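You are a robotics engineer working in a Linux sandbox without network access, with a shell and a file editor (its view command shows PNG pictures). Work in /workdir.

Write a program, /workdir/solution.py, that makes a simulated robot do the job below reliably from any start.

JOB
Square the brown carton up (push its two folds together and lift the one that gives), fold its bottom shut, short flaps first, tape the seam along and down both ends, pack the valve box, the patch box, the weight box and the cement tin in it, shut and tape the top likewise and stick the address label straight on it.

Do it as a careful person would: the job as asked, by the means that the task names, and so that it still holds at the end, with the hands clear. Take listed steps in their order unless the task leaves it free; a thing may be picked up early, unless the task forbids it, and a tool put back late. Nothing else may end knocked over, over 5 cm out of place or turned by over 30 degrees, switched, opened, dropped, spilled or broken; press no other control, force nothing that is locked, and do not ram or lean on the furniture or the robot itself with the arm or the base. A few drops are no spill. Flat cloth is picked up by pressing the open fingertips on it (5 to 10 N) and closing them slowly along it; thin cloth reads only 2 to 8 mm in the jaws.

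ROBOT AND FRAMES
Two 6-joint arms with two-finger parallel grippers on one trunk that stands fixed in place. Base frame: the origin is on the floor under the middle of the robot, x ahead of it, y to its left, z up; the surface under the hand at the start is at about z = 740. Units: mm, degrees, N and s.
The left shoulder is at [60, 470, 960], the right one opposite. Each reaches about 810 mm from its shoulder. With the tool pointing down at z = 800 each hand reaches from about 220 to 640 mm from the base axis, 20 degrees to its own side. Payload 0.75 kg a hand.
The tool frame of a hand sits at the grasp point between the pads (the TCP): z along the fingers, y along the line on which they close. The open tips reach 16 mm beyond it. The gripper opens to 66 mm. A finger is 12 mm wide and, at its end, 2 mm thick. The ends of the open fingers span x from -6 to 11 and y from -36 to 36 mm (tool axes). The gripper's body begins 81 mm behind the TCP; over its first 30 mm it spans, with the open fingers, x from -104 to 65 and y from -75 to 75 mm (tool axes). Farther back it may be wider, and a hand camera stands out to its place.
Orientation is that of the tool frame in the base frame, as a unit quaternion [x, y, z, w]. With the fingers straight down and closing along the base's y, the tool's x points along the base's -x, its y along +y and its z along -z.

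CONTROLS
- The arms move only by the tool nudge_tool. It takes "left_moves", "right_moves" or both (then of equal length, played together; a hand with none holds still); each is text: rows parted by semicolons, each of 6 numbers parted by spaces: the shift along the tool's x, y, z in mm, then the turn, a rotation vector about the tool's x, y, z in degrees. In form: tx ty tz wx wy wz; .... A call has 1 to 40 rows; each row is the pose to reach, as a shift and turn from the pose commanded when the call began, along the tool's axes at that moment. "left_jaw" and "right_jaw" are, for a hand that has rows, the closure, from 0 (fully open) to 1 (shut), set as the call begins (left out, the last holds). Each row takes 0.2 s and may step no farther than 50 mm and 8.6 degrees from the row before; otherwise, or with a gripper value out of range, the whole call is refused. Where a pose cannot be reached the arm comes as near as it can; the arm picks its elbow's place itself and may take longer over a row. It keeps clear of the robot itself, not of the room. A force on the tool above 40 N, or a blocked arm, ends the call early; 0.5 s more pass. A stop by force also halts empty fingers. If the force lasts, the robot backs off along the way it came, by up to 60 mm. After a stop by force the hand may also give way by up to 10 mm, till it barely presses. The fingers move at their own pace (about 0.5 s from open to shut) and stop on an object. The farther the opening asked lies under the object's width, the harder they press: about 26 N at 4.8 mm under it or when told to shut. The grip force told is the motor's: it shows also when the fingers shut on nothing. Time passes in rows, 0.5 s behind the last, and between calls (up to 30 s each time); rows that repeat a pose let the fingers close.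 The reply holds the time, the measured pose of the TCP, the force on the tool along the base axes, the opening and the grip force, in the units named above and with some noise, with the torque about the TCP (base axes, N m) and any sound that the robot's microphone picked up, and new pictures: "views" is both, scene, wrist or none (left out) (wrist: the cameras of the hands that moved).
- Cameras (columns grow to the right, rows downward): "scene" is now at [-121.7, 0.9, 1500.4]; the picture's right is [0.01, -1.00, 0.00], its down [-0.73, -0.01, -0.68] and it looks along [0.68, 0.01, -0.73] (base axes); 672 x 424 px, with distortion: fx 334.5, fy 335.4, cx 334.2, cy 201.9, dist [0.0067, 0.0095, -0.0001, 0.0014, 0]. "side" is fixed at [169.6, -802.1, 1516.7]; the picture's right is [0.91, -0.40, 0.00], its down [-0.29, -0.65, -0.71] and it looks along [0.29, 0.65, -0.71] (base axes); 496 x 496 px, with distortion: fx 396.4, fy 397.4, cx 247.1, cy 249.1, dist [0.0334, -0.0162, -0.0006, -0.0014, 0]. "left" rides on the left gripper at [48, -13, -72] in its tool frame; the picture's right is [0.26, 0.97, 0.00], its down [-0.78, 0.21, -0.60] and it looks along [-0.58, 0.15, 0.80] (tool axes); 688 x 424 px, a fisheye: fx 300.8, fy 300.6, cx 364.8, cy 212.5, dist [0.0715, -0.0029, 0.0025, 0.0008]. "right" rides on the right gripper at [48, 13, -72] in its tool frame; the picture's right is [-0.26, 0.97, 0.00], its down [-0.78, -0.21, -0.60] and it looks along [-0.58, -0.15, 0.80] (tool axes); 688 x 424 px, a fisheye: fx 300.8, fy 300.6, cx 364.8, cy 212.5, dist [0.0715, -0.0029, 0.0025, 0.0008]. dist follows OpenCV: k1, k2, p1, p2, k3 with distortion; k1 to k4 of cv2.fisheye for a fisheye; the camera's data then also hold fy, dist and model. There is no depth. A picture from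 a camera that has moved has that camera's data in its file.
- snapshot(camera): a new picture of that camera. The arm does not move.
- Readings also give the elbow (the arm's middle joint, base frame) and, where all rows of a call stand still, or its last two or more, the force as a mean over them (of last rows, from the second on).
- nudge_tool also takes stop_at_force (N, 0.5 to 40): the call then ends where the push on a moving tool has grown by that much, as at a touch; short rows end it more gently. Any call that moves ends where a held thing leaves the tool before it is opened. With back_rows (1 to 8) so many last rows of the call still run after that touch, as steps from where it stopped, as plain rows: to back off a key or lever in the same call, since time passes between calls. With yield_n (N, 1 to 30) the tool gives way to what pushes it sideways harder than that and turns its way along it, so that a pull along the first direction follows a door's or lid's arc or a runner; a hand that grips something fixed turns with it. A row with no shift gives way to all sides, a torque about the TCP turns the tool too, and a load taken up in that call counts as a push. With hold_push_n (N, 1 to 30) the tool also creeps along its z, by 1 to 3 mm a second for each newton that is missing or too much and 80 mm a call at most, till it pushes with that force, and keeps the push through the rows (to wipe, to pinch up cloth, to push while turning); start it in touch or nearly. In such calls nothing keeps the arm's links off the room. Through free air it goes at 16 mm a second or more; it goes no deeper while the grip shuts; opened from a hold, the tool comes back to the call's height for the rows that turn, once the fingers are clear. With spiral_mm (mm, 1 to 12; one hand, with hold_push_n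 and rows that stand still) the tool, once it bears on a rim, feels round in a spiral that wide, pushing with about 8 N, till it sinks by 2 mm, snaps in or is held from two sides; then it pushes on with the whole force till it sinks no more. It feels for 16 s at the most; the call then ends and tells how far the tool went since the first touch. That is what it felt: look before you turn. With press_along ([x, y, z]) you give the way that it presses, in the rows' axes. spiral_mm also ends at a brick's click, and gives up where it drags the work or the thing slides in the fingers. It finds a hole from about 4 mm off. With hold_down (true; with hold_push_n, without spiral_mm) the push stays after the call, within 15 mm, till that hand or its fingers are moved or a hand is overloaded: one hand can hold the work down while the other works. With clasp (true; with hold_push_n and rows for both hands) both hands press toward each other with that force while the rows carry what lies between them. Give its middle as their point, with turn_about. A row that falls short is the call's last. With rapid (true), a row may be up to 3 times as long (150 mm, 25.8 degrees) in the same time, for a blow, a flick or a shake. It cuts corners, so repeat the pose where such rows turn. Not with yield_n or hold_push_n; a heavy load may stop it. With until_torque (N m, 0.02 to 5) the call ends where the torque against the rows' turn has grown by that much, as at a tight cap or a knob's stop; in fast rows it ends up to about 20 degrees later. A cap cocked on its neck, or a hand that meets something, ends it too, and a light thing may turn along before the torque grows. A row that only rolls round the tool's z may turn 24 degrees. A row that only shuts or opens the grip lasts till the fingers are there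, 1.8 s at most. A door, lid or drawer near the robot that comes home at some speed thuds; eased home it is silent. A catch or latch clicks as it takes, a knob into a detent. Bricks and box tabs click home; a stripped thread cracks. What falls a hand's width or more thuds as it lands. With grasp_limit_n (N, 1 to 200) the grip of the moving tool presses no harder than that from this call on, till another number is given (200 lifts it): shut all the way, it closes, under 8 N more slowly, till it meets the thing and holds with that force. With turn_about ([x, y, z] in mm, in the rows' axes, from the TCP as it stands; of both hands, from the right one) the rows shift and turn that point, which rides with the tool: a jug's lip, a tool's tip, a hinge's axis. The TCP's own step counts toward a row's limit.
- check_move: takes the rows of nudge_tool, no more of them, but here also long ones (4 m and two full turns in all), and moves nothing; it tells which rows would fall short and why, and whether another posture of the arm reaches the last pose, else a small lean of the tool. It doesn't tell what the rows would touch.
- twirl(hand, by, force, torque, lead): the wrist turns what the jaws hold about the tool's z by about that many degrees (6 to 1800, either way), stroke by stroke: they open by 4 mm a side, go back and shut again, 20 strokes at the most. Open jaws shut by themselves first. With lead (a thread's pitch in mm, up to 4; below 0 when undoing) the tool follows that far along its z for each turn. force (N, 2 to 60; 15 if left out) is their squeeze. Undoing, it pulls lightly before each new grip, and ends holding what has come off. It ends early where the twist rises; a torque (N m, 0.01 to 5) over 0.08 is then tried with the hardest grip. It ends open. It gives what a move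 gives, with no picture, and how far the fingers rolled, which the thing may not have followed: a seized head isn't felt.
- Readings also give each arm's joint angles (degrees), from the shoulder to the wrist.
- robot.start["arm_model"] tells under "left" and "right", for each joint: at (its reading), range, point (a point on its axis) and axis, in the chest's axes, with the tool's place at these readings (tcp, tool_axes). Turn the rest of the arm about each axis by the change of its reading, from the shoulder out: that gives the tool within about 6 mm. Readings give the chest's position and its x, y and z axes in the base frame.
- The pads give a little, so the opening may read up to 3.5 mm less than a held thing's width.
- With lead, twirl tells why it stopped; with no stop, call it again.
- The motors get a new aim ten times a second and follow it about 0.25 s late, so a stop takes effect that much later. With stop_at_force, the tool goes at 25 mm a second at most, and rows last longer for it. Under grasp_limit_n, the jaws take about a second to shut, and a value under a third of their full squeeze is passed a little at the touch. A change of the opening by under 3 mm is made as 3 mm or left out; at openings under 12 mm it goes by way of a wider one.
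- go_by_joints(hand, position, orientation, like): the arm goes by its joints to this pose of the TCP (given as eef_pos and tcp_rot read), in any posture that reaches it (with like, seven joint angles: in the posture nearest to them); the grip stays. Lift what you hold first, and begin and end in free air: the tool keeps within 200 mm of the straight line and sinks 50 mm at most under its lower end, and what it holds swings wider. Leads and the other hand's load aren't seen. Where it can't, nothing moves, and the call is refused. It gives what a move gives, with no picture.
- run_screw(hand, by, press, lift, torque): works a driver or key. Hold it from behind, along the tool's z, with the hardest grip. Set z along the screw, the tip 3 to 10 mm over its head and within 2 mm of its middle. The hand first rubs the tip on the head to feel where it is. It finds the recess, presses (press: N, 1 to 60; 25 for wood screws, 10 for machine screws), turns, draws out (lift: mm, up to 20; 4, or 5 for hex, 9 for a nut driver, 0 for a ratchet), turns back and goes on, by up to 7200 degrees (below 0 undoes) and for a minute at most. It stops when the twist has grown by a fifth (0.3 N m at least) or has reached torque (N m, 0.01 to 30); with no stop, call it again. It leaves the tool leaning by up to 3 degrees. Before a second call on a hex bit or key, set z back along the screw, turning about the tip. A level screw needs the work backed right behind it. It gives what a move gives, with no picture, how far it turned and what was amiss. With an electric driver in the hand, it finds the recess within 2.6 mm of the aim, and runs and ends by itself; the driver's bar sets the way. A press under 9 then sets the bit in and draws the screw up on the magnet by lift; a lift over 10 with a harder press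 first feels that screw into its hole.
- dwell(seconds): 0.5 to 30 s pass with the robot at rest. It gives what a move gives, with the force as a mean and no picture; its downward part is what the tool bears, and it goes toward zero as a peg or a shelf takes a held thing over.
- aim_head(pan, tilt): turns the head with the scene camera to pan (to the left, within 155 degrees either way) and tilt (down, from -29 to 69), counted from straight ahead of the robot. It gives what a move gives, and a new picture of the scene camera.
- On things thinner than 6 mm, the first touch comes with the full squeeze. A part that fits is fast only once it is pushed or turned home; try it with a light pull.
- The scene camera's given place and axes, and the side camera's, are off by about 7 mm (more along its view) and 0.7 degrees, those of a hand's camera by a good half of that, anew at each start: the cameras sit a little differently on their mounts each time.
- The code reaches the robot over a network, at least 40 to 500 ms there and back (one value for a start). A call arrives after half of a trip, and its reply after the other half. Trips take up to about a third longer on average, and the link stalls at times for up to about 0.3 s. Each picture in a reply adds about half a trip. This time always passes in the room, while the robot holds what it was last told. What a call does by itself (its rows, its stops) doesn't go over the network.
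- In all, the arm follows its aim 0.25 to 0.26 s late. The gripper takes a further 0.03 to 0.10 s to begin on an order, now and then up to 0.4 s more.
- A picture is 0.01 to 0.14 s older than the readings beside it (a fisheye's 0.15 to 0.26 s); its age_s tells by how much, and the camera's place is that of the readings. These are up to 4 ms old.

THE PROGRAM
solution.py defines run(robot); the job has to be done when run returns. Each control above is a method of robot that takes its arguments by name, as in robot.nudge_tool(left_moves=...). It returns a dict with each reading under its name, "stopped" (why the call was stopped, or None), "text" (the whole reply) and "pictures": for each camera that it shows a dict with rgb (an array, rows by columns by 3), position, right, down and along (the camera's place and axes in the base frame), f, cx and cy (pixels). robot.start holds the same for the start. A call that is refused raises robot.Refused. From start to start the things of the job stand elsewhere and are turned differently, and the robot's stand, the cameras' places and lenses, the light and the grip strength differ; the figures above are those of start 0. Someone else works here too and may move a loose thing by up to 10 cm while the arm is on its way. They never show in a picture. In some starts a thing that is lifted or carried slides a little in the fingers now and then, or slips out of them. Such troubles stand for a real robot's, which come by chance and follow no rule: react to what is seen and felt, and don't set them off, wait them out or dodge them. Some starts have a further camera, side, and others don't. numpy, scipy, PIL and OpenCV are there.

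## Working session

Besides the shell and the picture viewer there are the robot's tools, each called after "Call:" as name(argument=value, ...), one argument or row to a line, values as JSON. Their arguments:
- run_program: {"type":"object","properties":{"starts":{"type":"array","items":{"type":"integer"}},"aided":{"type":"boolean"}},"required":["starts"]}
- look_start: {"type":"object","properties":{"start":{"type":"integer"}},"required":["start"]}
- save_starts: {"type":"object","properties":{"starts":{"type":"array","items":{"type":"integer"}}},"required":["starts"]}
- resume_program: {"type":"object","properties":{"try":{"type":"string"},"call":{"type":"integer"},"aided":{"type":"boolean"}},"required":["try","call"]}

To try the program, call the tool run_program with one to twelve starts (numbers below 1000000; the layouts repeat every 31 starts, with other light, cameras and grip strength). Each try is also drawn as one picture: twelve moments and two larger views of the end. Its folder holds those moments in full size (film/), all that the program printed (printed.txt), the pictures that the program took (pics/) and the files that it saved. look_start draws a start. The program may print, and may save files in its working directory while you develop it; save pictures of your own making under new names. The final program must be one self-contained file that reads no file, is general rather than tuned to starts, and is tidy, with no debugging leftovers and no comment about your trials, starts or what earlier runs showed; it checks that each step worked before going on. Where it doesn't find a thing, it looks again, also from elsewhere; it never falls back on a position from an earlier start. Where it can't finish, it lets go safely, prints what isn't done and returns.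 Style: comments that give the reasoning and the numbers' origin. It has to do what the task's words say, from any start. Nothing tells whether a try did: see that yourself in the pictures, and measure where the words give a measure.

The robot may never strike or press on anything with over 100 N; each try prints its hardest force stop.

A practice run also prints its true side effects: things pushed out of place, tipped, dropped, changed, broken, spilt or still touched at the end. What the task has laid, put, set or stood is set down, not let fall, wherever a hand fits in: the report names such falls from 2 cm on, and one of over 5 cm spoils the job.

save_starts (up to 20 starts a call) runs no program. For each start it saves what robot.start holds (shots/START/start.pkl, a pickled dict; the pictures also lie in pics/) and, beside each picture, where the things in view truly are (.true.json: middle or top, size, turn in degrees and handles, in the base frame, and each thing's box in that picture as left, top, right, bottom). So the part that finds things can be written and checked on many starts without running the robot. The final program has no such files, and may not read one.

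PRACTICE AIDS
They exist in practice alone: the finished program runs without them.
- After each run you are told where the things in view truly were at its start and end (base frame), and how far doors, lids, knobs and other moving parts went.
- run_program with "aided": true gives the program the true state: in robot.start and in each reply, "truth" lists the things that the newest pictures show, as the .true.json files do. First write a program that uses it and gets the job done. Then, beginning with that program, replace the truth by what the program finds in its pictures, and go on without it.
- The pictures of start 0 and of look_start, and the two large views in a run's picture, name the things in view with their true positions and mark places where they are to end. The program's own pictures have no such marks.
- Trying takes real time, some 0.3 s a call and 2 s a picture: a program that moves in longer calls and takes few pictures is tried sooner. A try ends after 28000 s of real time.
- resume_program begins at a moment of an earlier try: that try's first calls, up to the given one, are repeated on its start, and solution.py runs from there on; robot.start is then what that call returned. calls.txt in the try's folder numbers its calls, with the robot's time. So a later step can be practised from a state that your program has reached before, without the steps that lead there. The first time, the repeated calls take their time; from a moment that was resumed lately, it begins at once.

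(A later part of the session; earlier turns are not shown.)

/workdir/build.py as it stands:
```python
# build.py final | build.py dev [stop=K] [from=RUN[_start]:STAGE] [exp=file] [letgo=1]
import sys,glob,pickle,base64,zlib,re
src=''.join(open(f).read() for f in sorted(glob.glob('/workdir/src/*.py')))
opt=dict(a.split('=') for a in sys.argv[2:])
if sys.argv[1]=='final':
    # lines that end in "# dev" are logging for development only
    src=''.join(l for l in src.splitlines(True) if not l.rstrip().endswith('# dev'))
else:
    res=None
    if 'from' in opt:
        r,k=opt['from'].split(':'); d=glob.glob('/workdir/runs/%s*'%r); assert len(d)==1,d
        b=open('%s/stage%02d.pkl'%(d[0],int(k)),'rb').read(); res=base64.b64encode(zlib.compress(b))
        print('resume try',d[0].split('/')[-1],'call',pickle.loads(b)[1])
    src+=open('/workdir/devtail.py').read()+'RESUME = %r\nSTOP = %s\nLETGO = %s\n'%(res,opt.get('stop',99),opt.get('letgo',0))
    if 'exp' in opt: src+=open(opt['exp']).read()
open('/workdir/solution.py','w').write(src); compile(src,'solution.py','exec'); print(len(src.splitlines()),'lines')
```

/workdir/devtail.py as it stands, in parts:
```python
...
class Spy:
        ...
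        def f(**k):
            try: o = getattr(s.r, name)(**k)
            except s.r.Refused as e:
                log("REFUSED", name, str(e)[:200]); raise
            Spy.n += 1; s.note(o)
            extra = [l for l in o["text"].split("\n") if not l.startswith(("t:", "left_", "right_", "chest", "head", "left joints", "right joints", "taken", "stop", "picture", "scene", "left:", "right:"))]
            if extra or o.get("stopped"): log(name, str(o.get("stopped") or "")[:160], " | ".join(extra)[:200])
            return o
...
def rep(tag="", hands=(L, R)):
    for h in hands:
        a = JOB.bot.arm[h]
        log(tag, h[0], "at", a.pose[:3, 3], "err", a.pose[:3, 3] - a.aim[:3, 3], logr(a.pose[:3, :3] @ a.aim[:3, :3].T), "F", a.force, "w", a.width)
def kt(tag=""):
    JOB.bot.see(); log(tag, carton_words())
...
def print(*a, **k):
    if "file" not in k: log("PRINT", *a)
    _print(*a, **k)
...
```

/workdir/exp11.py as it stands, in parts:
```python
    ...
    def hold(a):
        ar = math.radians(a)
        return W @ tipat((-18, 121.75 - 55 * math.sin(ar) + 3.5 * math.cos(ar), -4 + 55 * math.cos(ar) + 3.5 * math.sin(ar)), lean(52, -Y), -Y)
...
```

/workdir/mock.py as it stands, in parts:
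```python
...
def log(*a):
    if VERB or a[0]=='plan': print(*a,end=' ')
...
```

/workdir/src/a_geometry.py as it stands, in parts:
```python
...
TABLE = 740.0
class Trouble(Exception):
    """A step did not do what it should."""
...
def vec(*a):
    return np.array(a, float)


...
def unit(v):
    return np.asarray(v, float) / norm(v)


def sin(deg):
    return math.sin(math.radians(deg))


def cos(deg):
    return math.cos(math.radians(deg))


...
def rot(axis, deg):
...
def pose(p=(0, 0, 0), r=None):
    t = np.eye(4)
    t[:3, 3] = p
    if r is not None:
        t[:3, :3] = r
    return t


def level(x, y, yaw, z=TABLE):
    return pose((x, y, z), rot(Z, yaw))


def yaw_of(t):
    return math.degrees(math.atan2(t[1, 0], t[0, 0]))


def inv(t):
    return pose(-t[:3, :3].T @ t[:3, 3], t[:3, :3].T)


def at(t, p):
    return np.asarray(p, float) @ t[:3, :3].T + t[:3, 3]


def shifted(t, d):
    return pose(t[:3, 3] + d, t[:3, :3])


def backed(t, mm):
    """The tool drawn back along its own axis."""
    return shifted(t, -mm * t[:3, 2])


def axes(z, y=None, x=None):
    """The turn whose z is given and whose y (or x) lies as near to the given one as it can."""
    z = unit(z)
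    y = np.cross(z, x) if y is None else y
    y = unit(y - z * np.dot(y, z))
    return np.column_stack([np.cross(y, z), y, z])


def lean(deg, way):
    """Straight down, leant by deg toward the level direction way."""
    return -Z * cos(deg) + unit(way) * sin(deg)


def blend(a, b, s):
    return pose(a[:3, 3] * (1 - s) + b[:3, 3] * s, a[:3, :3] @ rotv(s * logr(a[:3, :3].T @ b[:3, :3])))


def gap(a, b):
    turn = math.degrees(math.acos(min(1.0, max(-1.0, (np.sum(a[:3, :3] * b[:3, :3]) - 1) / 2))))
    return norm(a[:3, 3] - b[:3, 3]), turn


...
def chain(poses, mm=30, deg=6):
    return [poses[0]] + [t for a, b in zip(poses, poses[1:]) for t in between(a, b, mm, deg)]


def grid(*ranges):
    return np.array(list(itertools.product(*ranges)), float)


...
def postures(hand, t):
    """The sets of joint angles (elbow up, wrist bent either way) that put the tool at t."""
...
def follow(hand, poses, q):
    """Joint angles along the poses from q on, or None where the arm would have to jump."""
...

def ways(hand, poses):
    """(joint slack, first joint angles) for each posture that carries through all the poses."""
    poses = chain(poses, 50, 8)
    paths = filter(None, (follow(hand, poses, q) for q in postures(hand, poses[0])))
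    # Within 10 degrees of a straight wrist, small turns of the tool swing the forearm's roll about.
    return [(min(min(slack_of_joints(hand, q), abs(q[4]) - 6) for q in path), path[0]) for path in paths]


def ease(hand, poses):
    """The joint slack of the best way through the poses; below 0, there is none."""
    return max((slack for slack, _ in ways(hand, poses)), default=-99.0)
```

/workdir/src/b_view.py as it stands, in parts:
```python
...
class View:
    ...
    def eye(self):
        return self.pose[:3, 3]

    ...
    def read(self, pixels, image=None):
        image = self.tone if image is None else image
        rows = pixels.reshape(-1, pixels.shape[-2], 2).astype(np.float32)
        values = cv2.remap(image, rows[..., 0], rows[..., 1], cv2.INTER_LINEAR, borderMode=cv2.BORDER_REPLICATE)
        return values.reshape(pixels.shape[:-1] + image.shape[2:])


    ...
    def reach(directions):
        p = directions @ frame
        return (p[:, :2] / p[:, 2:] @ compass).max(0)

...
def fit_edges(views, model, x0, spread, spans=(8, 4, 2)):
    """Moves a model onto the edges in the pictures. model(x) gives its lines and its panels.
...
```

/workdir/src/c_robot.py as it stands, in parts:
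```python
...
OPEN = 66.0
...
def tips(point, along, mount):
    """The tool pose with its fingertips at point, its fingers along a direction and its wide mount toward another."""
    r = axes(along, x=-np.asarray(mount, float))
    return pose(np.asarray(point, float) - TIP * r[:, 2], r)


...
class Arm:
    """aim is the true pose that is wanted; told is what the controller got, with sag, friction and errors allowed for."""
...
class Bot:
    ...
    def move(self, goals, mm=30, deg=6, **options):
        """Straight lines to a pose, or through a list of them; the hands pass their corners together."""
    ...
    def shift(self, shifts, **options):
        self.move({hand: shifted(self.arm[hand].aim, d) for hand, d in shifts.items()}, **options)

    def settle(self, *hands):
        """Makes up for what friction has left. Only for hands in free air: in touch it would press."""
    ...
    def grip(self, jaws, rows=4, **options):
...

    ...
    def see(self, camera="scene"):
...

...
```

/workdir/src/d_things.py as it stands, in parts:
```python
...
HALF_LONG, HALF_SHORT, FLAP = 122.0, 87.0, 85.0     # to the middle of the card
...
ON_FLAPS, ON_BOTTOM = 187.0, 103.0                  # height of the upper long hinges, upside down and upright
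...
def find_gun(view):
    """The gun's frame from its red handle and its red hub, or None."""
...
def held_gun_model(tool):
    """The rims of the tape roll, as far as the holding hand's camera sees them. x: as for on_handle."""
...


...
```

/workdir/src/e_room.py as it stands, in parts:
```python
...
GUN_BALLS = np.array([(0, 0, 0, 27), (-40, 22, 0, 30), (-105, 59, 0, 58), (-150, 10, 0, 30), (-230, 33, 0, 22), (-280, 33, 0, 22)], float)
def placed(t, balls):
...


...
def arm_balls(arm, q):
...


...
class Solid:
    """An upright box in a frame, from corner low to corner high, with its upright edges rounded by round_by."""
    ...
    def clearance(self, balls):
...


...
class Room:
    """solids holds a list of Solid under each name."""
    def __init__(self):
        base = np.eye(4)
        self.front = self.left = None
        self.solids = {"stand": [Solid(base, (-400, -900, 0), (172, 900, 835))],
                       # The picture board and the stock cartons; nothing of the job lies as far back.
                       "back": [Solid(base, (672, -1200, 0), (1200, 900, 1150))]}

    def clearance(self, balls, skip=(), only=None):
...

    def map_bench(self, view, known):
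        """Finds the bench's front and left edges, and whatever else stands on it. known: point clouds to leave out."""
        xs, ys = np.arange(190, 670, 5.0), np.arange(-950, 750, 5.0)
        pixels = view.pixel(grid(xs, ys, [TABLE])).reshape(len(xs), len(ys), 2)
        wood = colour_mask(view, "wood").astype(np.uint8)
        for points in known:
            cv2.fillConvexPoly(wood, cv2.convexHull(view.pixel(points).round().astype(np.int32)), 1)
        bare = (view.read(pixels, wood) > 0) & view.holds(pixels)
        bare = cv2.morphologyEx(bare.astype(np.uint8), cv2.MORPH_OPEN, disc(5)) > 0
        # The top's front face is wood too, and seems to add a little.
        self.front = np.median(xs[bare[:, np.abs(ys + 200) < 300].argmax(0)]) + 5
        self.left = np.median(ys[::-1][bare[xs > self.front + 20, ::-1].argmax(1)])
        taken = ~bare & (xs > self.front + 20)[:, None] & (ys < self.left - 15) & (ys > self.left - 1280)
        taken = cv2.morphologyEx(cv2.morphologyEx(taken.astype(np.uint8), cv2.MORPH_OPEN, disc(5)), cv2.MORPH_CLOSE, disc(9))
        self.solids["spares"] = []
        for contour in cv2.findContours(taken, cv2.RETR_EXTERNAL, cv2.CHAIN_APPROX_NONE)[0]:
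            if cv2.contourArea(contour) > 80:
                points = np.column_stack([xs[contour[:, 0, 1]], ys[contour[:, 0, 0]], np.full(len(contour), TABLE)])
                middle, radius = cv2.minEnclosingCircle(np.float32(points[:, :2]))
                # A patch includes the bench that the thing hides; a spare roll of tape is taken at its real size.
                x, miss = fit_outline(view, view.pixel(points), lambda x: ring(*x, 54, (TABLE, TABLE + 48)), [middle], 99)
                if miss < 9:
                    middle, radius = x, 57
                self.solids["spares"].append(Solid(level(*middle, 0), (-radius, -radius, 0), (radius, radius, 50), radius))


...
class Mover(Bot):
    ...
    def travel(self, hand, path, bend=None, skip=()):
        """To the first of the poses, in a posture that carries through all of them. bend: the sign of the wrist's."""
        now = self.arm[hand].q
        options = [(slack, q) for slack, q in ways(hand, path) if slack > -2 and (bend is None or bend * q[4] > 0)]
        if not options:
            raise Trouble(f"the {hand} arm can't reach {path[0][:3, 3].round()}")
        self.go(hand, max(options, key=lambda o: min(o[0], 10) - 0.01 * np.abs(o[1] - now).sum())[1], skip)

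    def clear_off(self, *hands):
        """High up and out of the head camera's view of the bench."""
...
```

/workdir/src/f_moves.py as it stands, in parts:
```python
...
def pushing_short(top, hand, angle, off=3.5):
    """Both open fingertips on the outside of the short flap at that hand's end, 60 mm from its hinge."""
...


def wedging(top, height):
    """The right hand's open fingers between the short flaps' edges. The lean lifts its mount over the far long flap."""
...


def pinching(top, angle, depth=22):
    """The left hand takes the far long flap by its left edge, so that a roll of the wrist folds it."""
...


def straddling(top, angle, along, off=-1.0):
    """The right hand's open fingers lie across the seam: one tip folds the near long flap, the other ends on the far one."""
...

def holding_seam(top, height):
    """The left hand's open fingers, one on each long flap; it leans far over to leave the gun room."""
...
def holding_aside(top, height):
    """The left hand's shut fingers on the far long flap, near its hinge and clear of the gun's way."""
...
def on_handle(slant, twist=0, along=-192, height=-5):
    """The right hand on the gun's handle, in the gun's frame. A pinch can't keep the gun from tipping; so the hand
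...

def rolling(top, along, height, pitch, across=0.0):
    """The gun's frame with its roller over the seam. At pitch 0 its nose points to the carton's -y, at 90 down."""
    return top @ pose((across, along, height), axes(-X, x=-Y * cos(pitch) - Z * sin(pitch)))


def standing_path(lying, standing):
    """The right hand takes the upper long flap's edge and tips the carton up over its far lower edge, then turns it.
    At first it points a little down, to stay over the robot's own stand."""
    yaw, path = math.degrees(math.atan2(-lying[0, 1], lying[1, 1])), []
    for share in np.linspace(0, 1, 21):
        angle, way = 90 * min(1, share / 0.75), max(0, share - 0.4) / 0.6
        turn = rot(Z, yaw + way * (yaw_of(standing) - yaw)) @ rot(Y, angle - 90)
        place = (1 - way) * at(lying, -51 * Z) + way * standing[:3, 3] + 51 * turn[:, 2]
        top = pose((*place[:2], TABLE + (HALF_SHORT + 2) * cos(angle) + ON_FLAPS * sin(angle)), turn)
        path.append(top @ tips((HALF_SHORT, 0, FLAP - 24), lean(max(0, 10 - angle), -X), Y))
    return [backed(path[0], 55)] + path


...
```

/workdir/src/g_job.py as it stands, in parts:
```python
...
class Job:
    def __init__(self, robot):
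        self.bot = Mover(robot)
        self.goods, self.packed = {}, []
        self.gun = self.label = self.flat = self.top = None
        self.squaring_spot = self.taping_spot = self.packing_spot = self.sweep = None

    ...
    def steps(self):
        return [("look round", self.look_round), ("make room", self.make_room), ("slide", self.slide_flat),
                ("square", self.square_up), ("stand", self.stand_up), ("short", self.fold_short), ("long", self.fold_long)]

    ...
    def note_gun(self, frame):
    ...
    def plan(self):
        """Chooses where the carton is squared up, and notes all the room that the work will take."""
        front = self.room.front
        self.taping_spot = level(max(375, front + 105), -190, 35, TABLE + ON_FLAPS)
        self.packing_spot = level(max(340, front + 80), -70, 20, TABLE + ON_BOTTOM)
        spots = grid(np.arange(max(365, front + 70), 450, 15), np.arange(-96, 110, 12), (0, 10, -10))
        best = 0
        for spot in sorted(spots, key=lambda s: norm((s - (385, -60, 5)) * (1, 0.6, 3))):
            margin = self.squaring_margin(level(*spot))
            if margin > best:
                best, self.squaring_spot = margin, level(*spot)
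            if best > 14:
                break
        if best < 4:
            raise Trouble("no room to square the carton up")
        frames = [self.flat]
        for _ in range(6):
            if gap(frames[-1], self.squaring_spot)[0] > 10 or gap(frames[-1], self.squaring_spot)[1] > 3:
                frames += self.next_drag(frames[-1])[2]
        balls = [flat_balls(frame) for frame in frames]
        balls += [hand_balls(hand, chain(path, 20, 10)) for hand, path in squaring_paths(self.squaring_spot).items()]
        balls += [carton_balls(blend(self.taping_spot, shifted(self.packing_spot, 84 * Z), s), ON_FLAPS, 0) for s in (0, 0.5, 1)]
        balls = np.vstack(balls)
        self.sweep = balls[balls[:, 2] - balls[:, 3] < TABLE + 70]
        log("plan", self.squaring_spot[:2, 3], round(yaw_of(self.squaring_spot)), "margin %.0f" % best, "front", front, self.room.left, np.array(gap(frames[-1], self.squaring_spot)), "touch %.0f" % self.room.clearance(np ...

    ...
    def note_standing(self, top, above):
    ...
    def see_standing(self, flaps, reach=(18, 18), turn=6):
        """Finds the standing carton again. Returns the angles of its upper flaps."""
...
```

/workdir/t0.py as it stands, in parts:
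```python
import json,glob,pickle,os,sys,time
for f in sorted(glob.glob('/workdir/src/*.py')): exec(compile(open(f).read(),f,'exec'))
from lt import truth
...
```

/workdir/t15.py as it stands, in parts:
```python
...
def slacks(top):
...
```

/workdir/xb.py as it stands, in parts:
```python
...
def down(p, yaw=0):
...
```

```bash
cd /workdir && python3 - <<'E'
import re
s=open('src/f_moves.py').read()
old=s[s.index('def rolling('):s.index('def standing_path')]
new='''def rolling(top, along, height, pitch, across=0.0):
    """The gun's frame with its roller over the seam. At pitch 0 its nose points to the carton's -y, at 90 down.
    At the carton's ends the handle swings a little toward the robot, or the arm would not reach."""
    return top @ pose((across, along, height), rot(Z, SWING * cos(pitch)) @ axes(-X, x=-Y * cos(pitch) - Z * sin(pitch)))


'''
s=s.replace(old,'SWING = 7\n\n\n'+new)
open('src/f_moves.py','w').write(s)
E
cat > t16.py <<'E'
exec(open('t15.py').read().split("if __name__")[0])
for SWING in (5,9):
  print(SWING)
  for x in (350,375,400,420):
    for y in (-160,-180,-200):
        row=[]
        for psi in (30,35,40,45):
            a=[slacks(level(x,y,psi,TABLE+h)) for h in (ON_FLAPS,ON_BOTTOM)]
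            m={k:min(b[k] for b in a) for k in a[0]}; k=min(m,key=m.get)
            row.append('%6s %4.0f'%(k,m[k]))
        print(x,y,' | '.join(row))
E
python3 t16.py
```

```text
5
350 -160   tape  -99 |   tape  -99 |   tape    4 |   tape   13
350 -180   tape  -99 |   tape    0 |   tape   10 |   seam   14
350 -200   tape  -99 |   tape    8 |   seam   11 |   seam    9
375 -160   tape  -99 |   tape  -99 |   tape    6 |   tape   11
375 -180   tape  -99 |   tape    2 |   tape   11 |   tape   10
375 -200   tape   -3 |   tape    9 |   seam    9 |   seam    7
400 -160   tape  -99 |   tape  -99 |   tape    7 |   tape  -99
400 -180   tape  -99 |   tape    3 |   seam   11 |   tape  -99
400 -200   tape   -2 |   seam    8 |   seam    7 |   tape  -99
420 -160   tape  -99 |   tape  -99 |   tape    5 |   tape  -99
420 -180   tape  -99 |   tape    4 |   tape  -99 |   tape  -99
420 -200 shortl   -2 |   seam    5 |   tape  -99 |   tape  -99
9
350 -160   tape  -99 |   tape    0 |   tape   10 |   seam   17
350 -180   tape  -99 |   tape    7 |   seam   13 |   seam   14
350 -200   tape    4 |   seam   11 |   seam   11 |   seam    9
375 -160   tape  -99 |   tape    2 |   seam   10 |   tape   15
375 -180   tape   -4 |   seam    8 |   seam   13 |   seam   12
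375 -200 shortl    3 |   seam   10 |   seam    9 |   seam    7
400 -160   tape  -99 |   tape  -99 |   seam    9 |   tape    4
400 -180   tape  -99 | shortl    8 |   seam   11 |   tape  -99
400 -200 shortl    0 |   seam    8 |   seam    7 |   tape  -99
420 -160   tape  -99 |   tape  -99 |   seam    9 |   tape  -99
420 -180   tape  -99 | shortl    5 |   seam    9 |   tape  -99
420 -200 shortl   -2 |   seam    5 |   seam    4 |   tape  -99
```

```bash
cd /workdir
python3 - <<'E'
def sub(f,a,b,n=1):
    s=open(f).read(); assert s.count(a)>=1,(f,a); open(f,'w').write(s.replace(a,b) if n==0 else s.replace(a,b,n))
sub('src/f_moves.py','SWING = 7\n\n\n','')
sub('src/f_moves.py','rot(Z, SWING * cos(pitch))','rot(Z, 8 * cos(pitch))')
sub('src/a_geometry.py','''def ways(hand, poses):
    """(joint slack, first joint angles) for each posture that carries through all the poses."""
    poses = chain(poses, 50, 8)
    paths = filter(None, (follow(hand, poses, q) for q in postures(hand, poses[0])))''','''def ways(hand, poses, bend=None):
    """(joint slack, first joint angles) for each posture that carries through all the poses. bend: the wrist's sign."""
    poses = chain(poses, 50, 8)
    paths = filter(None, (follow(hand, poses, q) for q in postures(hand, poses[0]) if bend is None or bend * q[4] > 0))''')
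sub('src/a_geometry.py','def ease(hand, poses):','def ease(hand, poses, bend=None):')
sub('src/a_geometry.py','for slack, _ in ways(hand, poses))','for slack, _ in ways(hand, poses, bend))')
sub('src/e_room.py','''for slack, q in ways(hand, path) if slack > -2 and (bend is None or bend * q[4] > 0)]''','''for slack, q in ways(hand, path, bend) if slack > -2]''')
sub('src/e_room.py',''' in a posture that carries through all of them. bend: the sign of the wrist's."""''',''' in a posture that carries through all of them."""''')
sub('src/e_room.py','''        self.solids = {"stand": [Solid(base, (-400, -900, 0), (172, 900, 835))],
                       # The picture board and the stock cartons; nothing of the job lies as far back.
                       "back": [Solid(base, (672, -1200, 0), (1200, 900, 1150))]}
''','''        self.solids = {"stand": [Solid(np.eye(4), (-400, -900, 0), (172, 900, 835))]}
''')
sub('src/e_room.py','''        base = np.eye(4)
''','')
sub('src/e_room.py','''        taken = ~bare &''','''        # The picture board and the stock cartons stand at the bench's back; nothing of the job lies as far.
        self.solids["back"] = [Solid(np.eye(4), (self.front + 422, -1200, 0), (1200, 900, 1150))]
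        taken = ~bare &''')
sub('src/f_moves.py','''def standing_path(''','''def gun_path(gun):
    """Look, approach, grip and lift. The jaws may come a little askew, to keep the wrist's roll off its end."""
    def path(twist):
        tool = gun @ on_handle(12, twist)
        return [shifted(tool, gun[:3, :3] @ (60, 10, 150)), backed(tool, 60), tool, shifted(tool, 170 * Z)]
    return max(map(path, (0, 4, -4, 8, -8, 12, -12)), key=lambda poses: min(8, ease(R, poses, 1)))


def laying_down(gun, hold):
    """The gun hangs nose down, so its nose comes on the bench first, and the hand then sinks round that point."""
    tool, nose = gun_path(gun)[2], vec(8, 0, -27)
    flat = tool @ inv(on_handle(12))
    return [pose(at(flat @ pose(nose, rot(Y, s * (hold[0] - 12))), (hold[2], 33, hold[3]) - nose), tool[:3, :3])
            for s in np.linspace(1, 0, 7)]


def clasping(axis, roll, out):
    """Both hands against the end walls. The left's two tips turn the carton round the right's one, as in a lathe.
    The left hand tips over them as it rolls, so that it comes from above at both ends of the half turn."""
    tilt = 37 * cos(roll) - 8
    return {L: axis @ pose(r=rot(Y, roll)) @ tips((HALF_LONG + 5 + out) * Y, lean(90 - tilt, -Y), Z),
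            R: axis @ tips(-(HALF_LONG + 4 + out) * Y, lean(65, Y), Z)}


def standing_path(''')
sub('src/g_job.py','level(max(375, front + 105), -190, 35, TABLE + ON_FLAPS)','level(max(378, front + 95), -182, 40, TABLE + ON_FLAPS)')
sub('src/g_job.py','''("long", self.fold_long)]''','''("long", self.fold_long),
                ("gun", self.take_gun), ("tape", self.lay_tape), ("back", self.put_gun_back), ("over", self.turn_over)]''')
sub('src/g_job.py','''self.gun = self.label''','''self.gun = self.hold = self.label''')
open('src/h_job.py','w').write('''
    # ------------------------------------------------------------ taping

    def see_gun(self, camera):
        gun = find_gun(self.bot.see(camera))
        if gun is None and camera != "scene":
            self.bot.clear_off(R)
            gun = find_gun(self.bot.see())
        if gun is None:
            raise Trouble("the tape gun isn't seen")
        log("gun", camera, gun[:3, 3], round(yaw_of(gun)))  # dev
        self.note_gun(gun)

    def see_held_gun(self):
        """The gun shifts in the jaws under load, so its place in them is taken anew before each stretch."""
        bot, arm = self.bot, self.bot.arm[R]
        bot.grip({R: 0}, 1)
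        view, model = bot.see(R), held_gun_model(arm.pose)
        for along in (-196, -208, -184):
            x, support = max((fit_edges([view], model, guess, (4, 5, 5, 5), (24, 12, 6, 3))
                              for guess in grid((37, 43, 49), range(-16, 13, 4), [along], (-20, -14, -8))), key=lambda f: f[1])
            log("held", x, "%.2f" % support, "w", arm.width, "roller", (inv(self.top) @ arm.pose @ inv(on_handle(*x)))[:3, 3])  # dev
            if support > 0.6:
                self.hold, arm.load = x, placed(inv(on_handle(*x)), GUN_BALLS)
                return
        raise Trouble("the tape gun isn't seen in the hand")

    def take_gun(self):
        bot, arm = self.bot, self.bot.arm[R]
        bot.clear_off(R)
        self.see_standing((90, 90, 90, 90))
        for _ in range(3):
            before = self.gun
            bot.travel(R, gun_path(before), 1)
            bot.grip({R: OPEN}, 2)
            self.see_gun(R)
            if gap(before, self.gun)[0] < 30:
                break
        path = gun_path(self.gun)
        bot.travel(R, path[1:], 1)
        bot.settle(R)
        bot.move({R: path[2]}, mm=12)
        bot.settle(R)
        # A light grip lets the gun swing to its stop as it is lifted; only then is it gripped hard.
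        bot.grip({R: 0}, 7, grasp_limit_n=14)
        if abs(arm.width - 22) > 5:
            raise Trouble("the tape gun's handle isn't in the jaws")
        bot.move({R: path[3]}, mm=12, rest=2)
        bot.grip({R: 0}, grasp_limit_n=200)
        del self.room.solids["gun"]
        self.see_held_gun()

    def put_gun_back(self):
        bot, arm = self.bot, self.bot.arm[R]
        self.see_held_gun()
        path = laying_down(self.gun, self.hold)
        bot.travel(R, [shifted(path[0], 50 * Z)] + path, 1)
        bot.settle(R)
        bot.move({R: path}, mm=8, rest=1)
        rep("laid", [R])  # dev
        bot.grip({R: OPEN})
        arm.load = self.hold = None
        bot.move({R: backed(path[-1], 90)}, mm=20)
        self.note_gun(self.gun)
        bot.clear_off(R)
        home = self.gun
        self.see_gun("scene")
        log("gun moved", np.array(gap(home, self.gun)))  # dev

    def roll(self, *stations, mm=8):
        """Takes the roller through stations (along, height, pitch). Tells whether tape was heard coming off."""
        self.bot.heard.clear()
        self.bot.move({R: [rolling(self.top, *s) @ on_handle(*self.hold) for s in stations]}, mm=mm, deg=4)
        arm = self.bot.arm[R]  # dev
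        log(vec(*stations[-1]), "lag", self.top[:3, :3].T @ (arm.pose - arm.aim)[:3, 3], arm.width, *self.bot.heard)  # dev
        return "rip" in self.bot.heard

    def press_roller(self, first, step, most):
        """Presses harder step by step till the tape is heard to take, which needs 3 to 5 N. Returns how many steps."""
        arm, way = self.bot.arm[R], self.top[:3, :3] @ unit((0, *step[:2]))
        for count in range(most):
            if self.roll(first + count * step, mm=4) or (arm.aim - arm.pose)[:3, 3] @ way > 10:
                break
        return count

    def hover(self, *stations):
        self.roll(*stations, mm=16)
        self.bot.settle(R)
        self.see_held_gun()

    def tape_wall(self, end, pitch, heights):
        """The tape takes in stretches of 20 mm, each where the roller presses. The gun points nearly square at the
        wall, as it would twist in the jaws otherwise; the left hand pushes back against it."""
        self.hover((end * 146, heights[0], pitch))
        self.bot.shift({L: 8 * end * self.top[:3, 1]})
        along, step = end * 135, vec(-2.5 * end, 0, 0)
        for height in heights:
            along += step[0] * (self.press_roller(vec(along, height, pitch), step, 9) - 1)

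    def lay_tape(self):
        bot, top = self.bot, self.top
        route = [(-200, 20, 135), (-150, -26, 153), (-113, 35, 90), (110, 0, 90), (146, -6, 12), (120, -28, 12), (160, 110, 70)]
        bot.travel(R, [rolling(top, *s) @ on_handle(*self.hold) for s in route], 1)
        bot.move({L: holding_seam(top, -55)}, mm=8)
        self.see_held_gun()
        self.tape_wall(-1, 153, (-26, -6))
        self.hover((-150, 5, 150), (-140, 38, 115), (-113, 35, 90))
        height = 14 - 2 * self.press_roller(vec(-113, 14, 90), vec(0, -2, 0), 12) - 4
        self.roll((-113, height, 90), (-35, height, 90))
        # The roller holds the flaps while the left hand changes over.
        bot.shift({L: 110 * Z}, mm=15)
        bot.grip({L: 0}, 1)
        bot.travel(L, [holding_aside(top, 50), holding_aside(top, -40)])
        bot.move({L: holding_aside(top, -40)}, mm=8)
        self.roll((110, height, 90))
        self.roll((120, 30, 85), (146, 20, 55), mm=12)
        self.tape_wall(1, 12, (-6, -26))
        kt("taped")  # dev
        # Drawn away from the carton, the tape parts at the blade.
        self.roll((146, -24, 22), (158, 0, 50), (160, 110, 70), mm=12)
        bot.shift({L: 100 * Z}, mm=15)
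        bot.clear_off(L)
        bot.travel(R, [rolling(top, -200, 120, 100) @ on_handle(*self.hold)], 1)
        kt("tape"); bot.see(R)  # dev

    # ------------------------------------------------------------ moving the carton

    def clasp_path(self, goal, turn):
        """(axis frame, roll) from the carton's place to the goal. The axis is 77 mm from the carton's bottom."""
        start, end = (level(*top[:2, 3], yaw_of(top), TABLE + (113 if top[2, 3] > TABLE + 150 else 77)) for top in (self.top, goal))
        if not turn:
            return [(blend(start, end, s), 0) for s in np.linspace(0, 1, 5)]
        high = [shifted(axis, (TABLE + 205 - axis[2, 3]) * Z) for axis in (start, end)]
        return [(start, 0)] + [(blend(*high, s), 180 * s) for s in np.linspace(0, 1, 19)] + [(shifted(end, -4 * Z), 180)]

    def carry(self, goal, turn):
        bot, path = self.bot, self.clasp_path(goal, turn)
        # 11 mm of give in each arm clasps with about 10 N.
        poses = [clasping(*path[0], 30)] + [clasping(axis, roll, -11) for axis, roll in path] + [clasping(*path[-1], 30)]
        bot.grip({L: OPEN, R: 0}, 1)
        for hand in (L, R):
            bot.travel(hand, [shifted(poses[0][hand], 70 * Z)] + [step[hand] for step in poses])
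        bot.move(poses[0], mm=20)
        bot.settle(L, R)
        bot.move(poses[1], mm=6, rest=1)
        kt("clasped"); rep()  # dev
        for part in (poses[2:7], poses[7:12], poses[12:17], poses[17:-1]):  # dev
            if part: bot.move({hand: [step[hand] for step in part] for hand in (L, R)}, mm=10, deg=5); kt("carried"); rep()  # dev
        # bot.move({hand: [step[hand] for step in poses[2:-1]] for hand in (L, R)}, mm=10, deg=5, rest=1)
        bot.move({hand: [poses[-1][hand], shifted(poses[-1][hand], 70 * Z)] for hand in (L, R)}, mm=10)
        self.note_standing(goal, FLAP)
        bot.clear_off(L, R)
        self.see_standing((0, 0, 0, 0), (40, 40), 15)

    def turn_over(self):
        bot = self.bot
        bot.clear_off(L, R)
        self.see_standing((90, 90, 90, 90))
        self.carry(self.packing_spot, True)
''')
E
cat > t17.py <<'E'
exec(open('mock.py').read().split("if __name__")[0].replace("for f in sorted","for f in sorted"))
E
head -3 t0.py; sed -i "s|^for f in sorted(glob.glob('/workdir/src/\*.py')): exec(compile(open(f).read(),f,'exec'))|exec(compile(''.join(open(f).read() for f in sorted(glob.glob('/workdir/src/*.py'))),'src','exec'))|" t0.py
cat > t17.py <<'E'
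exec(open('mock.py').read().split("if __name__")[0])
H=on_handle(48,-1.5,-196,-12.5)
room=Room(); room.solids['table']=[Solid(np.eye(4),(0,-900,0),(1000,900,740))]
def chk(name,hand,path,jaw=OPEN,bend=None,load=None):
    w=ways(hand,path,bend)
    if not w: print(name,hand,'NO WAY'); return
    s,q=max(w,key=lambda o:o[0]); qs=follow(hand,chain(path,30,8),q); a=Arm(hand); a.jaw=jaw; a.load=load
    b=np.vstack([arm_balls(a,q) for q in qs])
    print('  %s %s slack %.0f bend %d stand %.0f table %.0f'%(name,hand[0],s,np.sign(q[4]),room.clearance(b,only=['stand']),room.clearance(b,only=['table'])),end=';')
for front in (230,310):
    J=Job.__new__(Job); T=level(max(378,front+95),-182,40,TABLE+ON_FLAPS); P=level(max(340, front + 80), -70, 20, TABLE + ON_BOTTOM); T2=shifted(T,-84*Z)
    print(front)
    for a,b,turn in ((T,P,True),(P,T2,False)):
        J.top=a; path=J.clasp_path(b,turn); poses=[clasping(*path[0], 30)] + [clasping(axis, roll, -11) for axis, roll in path] + [clasping(*path[-1], 30)]
        for h in (L,R): chk('clasp',h,[p[h] for p in poses])
    print(); top=T2
    for h in (L,R): chk('short',h,[pushing_short(top,h,0,40)]+[pushing_short(top,h,a) for a in (0,40,80,120)])
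    chk('wedge',R,[wedging(top, 120), wedging(top, -33), straddling(top, 0, 60), straddling(top, 90, 60), straddling(top, 90, -45)]); print()
    chk('pinch',L,[pinching(top, 0, -45)] + [pinching(top, angle) for angle in (0, 40, 80,66)]+[pinching(top,66,-45)],10)
    chk('seam',L,[holding_seam(top, 50), holding_seam(top, 0)]); chk('aside',L,[holding_aside(top, 50), holding_aside(top, 0)],0); print()
    chk('tape',R,[rolling(top,*s)@H for s in [(-200, 20, 135), (-150, -26, 153), (-113, 35, 90), (110, 0, 90), (146, -6, 12), (130, -26, 12), (160, 110, 70)]],22,1,placed(inv(H),GUN_BALLS)); print()
E
python3 t17.py
```

```text
import json,glob,pickle,os,sys,time
for f in sorted(glob.glob('/workdir/src/*.py')): exec(compile(open(f).read(),f,'exec'))
from lt import truth
230
clasp left NO WAY
  clasp r slack 15 bend 1 stand 168 table 51;  clasp l slack 21 bend -1 stand 9 table 62;  clasp r slack 11 bend 1 stand 169 table 55;
  short l slack 21 bend 1 stand 57 table 70;  short r slack 34 bend 1 stand 217 table 70;  wedge r slack 34 bend 1 stand 114 table 69;
  pinch l slack 21 bend -1 stand -6 table 38;  seam l slack 17 bend 1 stand 77 table 100;  aside l slack 25 bend 1 stand 146 table 90;
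  tape r slack 16 bend 1 stand -4 table 14;
310
clasp left NO WAY
  clasp r slack 9 bend 1 stand 218 table 51;  clasp l slack 19 bend -1 stand 18 table 62;  clasp r slack 5 bend 1 stand 218 table 55;
  short l slack 18 bend 1 stand 82 table 70;  short r slack 29 bend 1 stand 244 table 70;  wedge r slack 36 bend 1 stand 137 table 69;
  pinch l slack 20 bend -1 stand -2 table 38;  seam l slack 16 bend 1 stand 103 table 100;  aside l slack 22 bend 1 stand 172 table 90;
  tape r slack 16 bend 1 stand -4 table 14;
```

```bash
cd /workdir && cat > t18.py <<'E'
exec(open('mock.py').read().split("if __name__")[0])
def cl(axis,roll,t0,t1,out=-11,sg=1):
    tilt=(t0-t1)/2+(t0+t1)/2*cos(roll)
    return axis @ pose(r=rot(Y, sg*roll)) @ tips((HALF_LONG + 5 + out) * Y, lean(90 - tilt, -Y), Z)
J=Job.__new__(Job)
for front in (230,310):
    T=level(max(378,front+95),-182,40,TABLE+ON_FLAPS); P=level(max(340, front + 80), -70, 20, TABLE + ON_BOTTOM); J.top=T
    path=J.clasp_path(P,True)
    if front==230:
      for ax,r in path[:1]+path[1::3]+path[-1:]: print(r,[q.round() for q in postures(L,cl(ax,r,29,45))])
    for t0 in (20,30,45,55):
        print(front,t0,[[round(ease(L,[cl(ax,r,t0,t1,sg=sg) for ax,r in path])) for t1 in (30,45,55)] for sg in (1,-1)])
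E
python3 t18.py
```

```text
0 [array([  74.,   36.,   99., -122.,   25.,  137.]), array([ 74.,  36.,  99.,  58., -25., -43.])]
0.0 [array([ 74.,  25.,  97., -91.,  21., 103.]), array([ 74.,  25.,  97.,  89., -21., -77.])]
30.0 [array([ 66.,  21., 110.,  -0., -20.,  33.])]
60.0 [array([  65.,   25.,  119.,  178.,   49., -119.]), array([ 65.,  25., 119.,  -2., -49.,  61.])]
90.0 [array([  72.,   27.,  122., -157.,   61., -101.]), array([ 72.,  27., 122.,  23., -61.,  79.])]
120.0 [array([  77.,   19.,  121., -128.,   48.,  -94.]), array([ 77.,  19., 121.,  52., -48.,  86.])]
150.0 [array([  71.,    9.,  118.,  -90.,   22., -111.]), array([ 71.,   9., 118.,  90., -22.,  69.])]
180.0 [array([ 57.,   5., 116.,  33.,  17., 139.]), array([  57.,    5.,  116., -147.,  -17.,  -41.])]
180 [array([ 57.,  23., 122., 135.,  13.,  34.]), array([  57.,   23.,  122.,  -45.,  -13., -146.])]
230 20 [[-99, -99, -99], [4, -99, 4]]
230 30 [[-99, -99, -99], [4, -99, 4]]
230 45 [[-99, -99, -99], [4, -99, 4]]
230 55 [[-99, -99, -99], [4, -99, 4]]
310 20 [[-99, -99, -99], [12, 8, 9]]
310 30 [[-99, -99, -99], [12, 8, 9]]
310 45 [[-99, -99, -99], [12, 8, 9]]
310 55 [[-99, -99, -99], [9, 8, 9]]
```

```bash
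cd /workdir && cat > t18.py <<'E'
exec(open('t17.py').read().split("for front")[0])
def cl(axis,roll,t0,t1,sg,m,out=-11):
    tilt=m*((t0-t1)/2+(t0+t1)/2*cos(roll))
    return axis @ pose(r=rot(Y, sg*roll+(m<0)*180)) @ tips((HALF_LONG + 5 + out) * Y, lean(90 - tilt, -Y), Z)
J=Job.__new__(Job)
def ev(path):
    w=ways(L,path)
    if not w: return (-99,0,0)
    s,q=max(w,key=lambda o:o[0]); qs=follow(L,chain(path,30,8),q); a=Arm(L); b=np.vstack([arm_balls(a,q) for q in qs[::2]+qs[-1:]])
    return s,room.clearance(b,only=['stand']),room.clearance(b,only=['table'])
for m in (1,-1):
  for sg in (1,-1):
    res=[]
    for t0 in (10,20,30):
      for t1 in (10,20,30):
        r=[]
        for front in (230,310):
            T=level(max(378,front+95),-182,40,TABLE+ON_FLAPS); P=level(max(340, front + 80), -70, 20, TABLE + ON_BOTTOM); J.top=T
            path=J.clasp_path(P,True)
            r.append(ev([cl(*path[0],t0,t1,sg,m,20)]+[cl(ax,r_,t0,t1,sg,m) for ax,r_ in path]+[cl(*path[-1],t0,t1,sg,m,20)]))
        res.append('%d/%d:%s'%(t0,t1,np.min(r,0).round().astype(int)))
    print(m,sg,*res)
E
python3 t18.py
```

```text
1 1 10/10:[-99   0   0] 10/20:[-99   0   0] 10/30:[-99   0   0] 20/10:[-99   0   0] 20/20:[-99   0   0] 20/30:[-99   0   0] 30/10:[-99   0   0] 30/20:[-99   0   0] 30/30:[-99   0   0]
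1 -1 10/10:[-99   0  -8] 10/20:[-1  9 17] 10/30:[ 3  9 44] 20/10:[-99   0  -8] 20/20:[-1  9 17] 20/30:[ 3 17 44] 30/10:[-99   0  -8] 30/20:[-1  9 17] 30/30:[ 3 21 44]
-1 1 10/10:[-99   0   0] 10/20:[-99   0   0] 10/30:[-99   0   0] 20/10:[-99   0   0] 20/20:[-99   0   0] 20/30:[-99   0   0] 30/10:[-99   0   0] 30/20:[-99   0   0] 30/30:[-99   0   0]
-1 -1 10/10:[10 -1 24] 10/20:[10 -1 32] 10/30:[10 -1 32] 20/10:[17 -7 24] 20/20:[17 -7 41] 20/30:[11 -7 57] 30/10:[12 -5 24] 30/20:[12 -5 41] 30/30:[11 -5 60]
```

```bash
cd /workdir && cat > t19.py <<'E'
exec(open('t18.py').read().split("for m in")[0])
for front in (230,310):
  T=level(max(378,front+95),-182,40,TABLE+ON_FLAPS); P=level(max(340, front + 80), -70, 20, TABLE + ON_BOTTOM); J.top=T
  path=J.clasp_path(P,True)
  for a in ((30,30,-1,1),(25,20,-1,-1)):
    ps=[cl(ax,r_,*a) for ax,r_ in path]; s,q=max(ways(L,ps),key=lambda o:o[0]); qs=follow(L,chain(ps,30,8),q)
    print(front,a,*[q[3:].round().astype(int) for q in qs[::6]+qs[-1:]])
  for t0 in (25,32,40,50):
    print(t0,[np.round(ev([cl(*path[0],t0,15,-1,-1,o)]+[cl(ax,r_,t0,15,-1,-1) for ax,r_ in path]+[cl(*path[-1],t0,15,-1,-1,20)])) for o in (20,10)])
E
python3 t19.py
```

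```text
230 (30, 30, -1, 1) [ 61 -23 -46] [ 92 -26 -88] [ 67 -41 -89] [ 33 -55 -89] [ -5 -59 -98] [ -39  -46 -105] [ -60  -27 -113] [ -31  -25 -159] [ -21  -38 -171]
230 (25, 20, -1, -1) [ 49 -29 146] [ 74 -27 109] [ 59 -42  97] [ 33 -55  91] [  2 -60  79] [-24 -51  63] [-35 -37  43] [-22 -42  11] [-18 -55   5]
25 [array([17., -8., 33.]), array([17., -2., 33.])]
32 [array([14., -1., 33.]), array([14.,  3., 33.])]
40 [array([12.,  7., 33.]), array([12.,  7., 33.])]
50 [array([17.,  7., 33.]), array([18.,  7., 33.])]
310 (30, 30, -1, 1) [ 58 -21 -46] [ 92 -23 -91] [ 64 -38 -89] [ 27 -52 -86] [-12 -57 -94] [-47 -46 -99] [ -72  -30 -104] [ -48  -25 -146] [ -33  -36 -163]
310 (25, 20, -1, -1) [ 45 -27 147] [ 72 -24 109] [ 55 -38  99] [ 27 -52  94] [ -5 -58  82] [-32 -50  69] [-46 -38  51] [-34 -41  19] [-27 -52  10]
25 [array([14., 19., 33.]), array([14., 25., 33.])]
32 [array([11., 21., 33.]), array([11., 27., 33.])]
40 [array([10., 33., 33.]), array([10., 38., 33.])]
50 [array([14., 55., 33.]), array([14., 57., 33.])]
```

```bash
cd /workdir && cat > ed.py <<'E'
def sub(f,a,b):
    f='/workdir/src/'+[n for n in __import__('os').listdir('/workdir/src') if n[0]==f][0] if len(f)==1 else f
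    s=open(f).read(); assert s.count(a)==1,(f,s.count(a),a); open(f,'w').write(s.replace(a,b))
def cut(f,a,b,new):
    f='/workdir/src/'+[n for n in __import__('os').listdir('/workdir/src') if n[0]==f][0] if len(f)==1 else f
    s=open(f).read(); assert s.count(a)==1,(f,s.count(a),a); i=s.index(a); j=s.index(b,i+1) if b else len(s); open(f,'w').write(s[:i]+new+s[j:])
E
python3 - <<'E'
from ed import *
sub('f','tilt = 37 * cos(roll) - 8','tilt = 30 * cos(roll) - 10')
sub('h','[(start, 0)] + [(blend(*high, s), 180 * s) for s in np.linspace(0, 1, 19)] + [(shifted(end, -4 * Z), 180)]','[(start, 180)] + [(blend(*high, s), 180 * (1 - s)) for s in np.linspace(0, 1, 19)] + [(shifted(end, -4 * Z), 0)]')
sub('h','[clasping(*path[0], 30)]','[clasping(*path[0], 20)]')
sub('h','[clasping(*path[-1], 30)]','[clasping(*path[-1], 20)]')
E
python3 t17.py | head -3; python3 build.py dev
```

```text
230
  clasp l slack 12 bend -1 stand 6 table 41;  clasp r slack 15 bend 1 stand 168 table 51;  clasp l slack 26 bend -1 stand -5 table 45;  clasp r slack 11 bend 1 stand 169 table 55;
  short l slack 21 bend 1 stand 57 table 70;  short r slack 34 bend 1 stand 217 table 70;  wedge r slack 34 bend 1 stand 114 table 69;
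1960 lines
```

Call:
run_program(
  starts=[0],
  aided=true,
)

```text
start 0: the program ran to its end; ended at 687 s after 298 calls; force stops 1, the hardest at 40 N; side effects: depot carton front bottom is still touched; picture: runs/081_start0/film.png
truly, at the start (base frame, mm): brown carton middle [440.0, -215.0, 742.0], turned -90.0 degrees; valve box middle [290.0, -31.0, 761.0], turned -102.0 degrees; brown carton inside top [395.0, -215.0, 828.0], turned -90.0 degrees; patch box middle [338.0, 147.0, 756.0], turned -21.0 degrees; weight box middle [435.0, 77.0, 757.0], turned 72.0 degrees; cement tin middle [445.0, 0.0, 766.0], turned -90.0 degrees; address label middle [555.0, 30.0, 815.0], turned -90.0 degrees; brown carton back wall middle [440.0, -385.0, 752.0], turned to 178.0 degrees (shut 90.0, open 0.0); brown carton back top flap middle [534.0, -385.0, 752.0], turned to 0.0 degrees (shut 90.0, open 0.0); brown carton right wall middle [440.0, -420.0, 745.0], turned to 2.0 degrees (shut 90.0, open 0.0); brown carton right top flap middle [530.0, -420.0, 745.0], turned to -0.0 degrees (shut 90.0, open 0.0); brown carton back bottom flap middle [346.0, -385.0, 752.0], turned to 0.0 degrees (shut 90.0, open 0.0); brown carton front top flap middle [534.0, -215.0, 742.0], turned to 0.0 degrees (shut 90.0, open 0.0); brown carton right bottom flap middle [350.0, -420.0, 745.0], turned to -0.0 degrees (shut 90.0, open 0.0); brown carton left wall middle [440.0, -180.0, 749.0], turned to 2.0 degrees (shut 90.0, open 0.0); brown carton left top flap middle [530.0, -180.0, 749.0], turned to 0.0 degrees (shut 90.0, open 0.0)
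truly, at the end (base frame, mm): brown carton middle [305.0, -221.0, 876.0], turned -48.0 degrees; valve box middle [301.0, 241.0, 761.0], turned -179.0 degrees; brown carton inside top [369.0, -163.0, 921.0], turned -48.0 degrees; patch box middle [338.0, 147.0, 756.0], turned -21.0 degrees; weight box middle [435.0, 77.0, 757.0], turned 72.0 degrees; cement tin middle [512.0, 136.0, 766.0], turned -90.0 degrees; address label middle [555.0, 30.0, 815.0], turned -90.0 degrees; brown carton front bottom flap middle [337.0, -192.0, 927.0], turned to 90.2 degrees (shut 90.0, open 0.0); brown carton back bottom flap middle [405.0, -137.0, 927.0], turned to 90.2 degrees (shut 90.0, open 0.0); brown carton right bottom flap middle [425.0, -222.0, 923.0], turned to 90.0 degrees (shut 90.0, open 0.0); brown carton left bottom flap middle [317.0, -107.0, 923.0], turned to 90.0 degrees (shut 90.0, open 0.0); brown carton back wall middle [437.0, -108.0, 876.0], turned to 91.7 degrees (shut 90.0, open 0.0); brown carton right wall middle [453.0, -255.0, 876.0], turned to 88.3 degrees (shut 90.0, open 0.0); brown carton left wall middle [289.0, -75.0, 876.0], turned to 88.3 degrees (shut 90.0, open 0.0); brown carton left top flap middle [289.0, -75.0, 786.0], turned to -0.0 degrees (shut 90.0, open 0.0); brown carton back top flap middle [434.0, -111.0, 783.0], turned to 5.8 degrees (shut 90.0, open 0.0)
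truly, parts that move: brown carton back wall turns from 90 (shut) to 0 (open) degrees: 178 at the start, 45 to 178 on the way, 91.7 at the end; brown carton back top flap turns from 90 (shut) to 0 (open) degrees: 0 at the start, -0.1 to 5.8 on the way, 5.8 at the end; brown carton right wall turns from 90 (shut) to 0 (open) degrees: 2 at the start, 2 to 135 on the way, 88.3 at the end; brown carton right top flap turns from 90 (shut) to 0 (open) degrees: -0 at the start, -0.1 to -0 on the way, -0.1 at the end; brown carton back bottom flap turns from 90 (shut) to 0 (open) degrees: 0 at the start, -0.5 to 90.3 on the way, 90.2 at the end; brown carton front top flap turns from 90 (shut) to 0 (open) degrees: 0 at the start, -0.7 to 1.8 on the way, 1.3 at the end; brown carton right bottom flap turns from 90 (shut) to 0 (open) degrees: -0 at the start, -0 to 119.5 on the way, 90 at the end; brown carton left wall turns from 90 (shut) to 0 (open) degrees: 2 at the start, 2 to 135 on the way, 88.3 at the end
FAILED 10 turn_over Trouble('a move was stopped: stopped in row 18 (right hand): the force on the tool passed its limit at 40 N (the readings are from after the stop); the commanded pose is now the measured one')
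```

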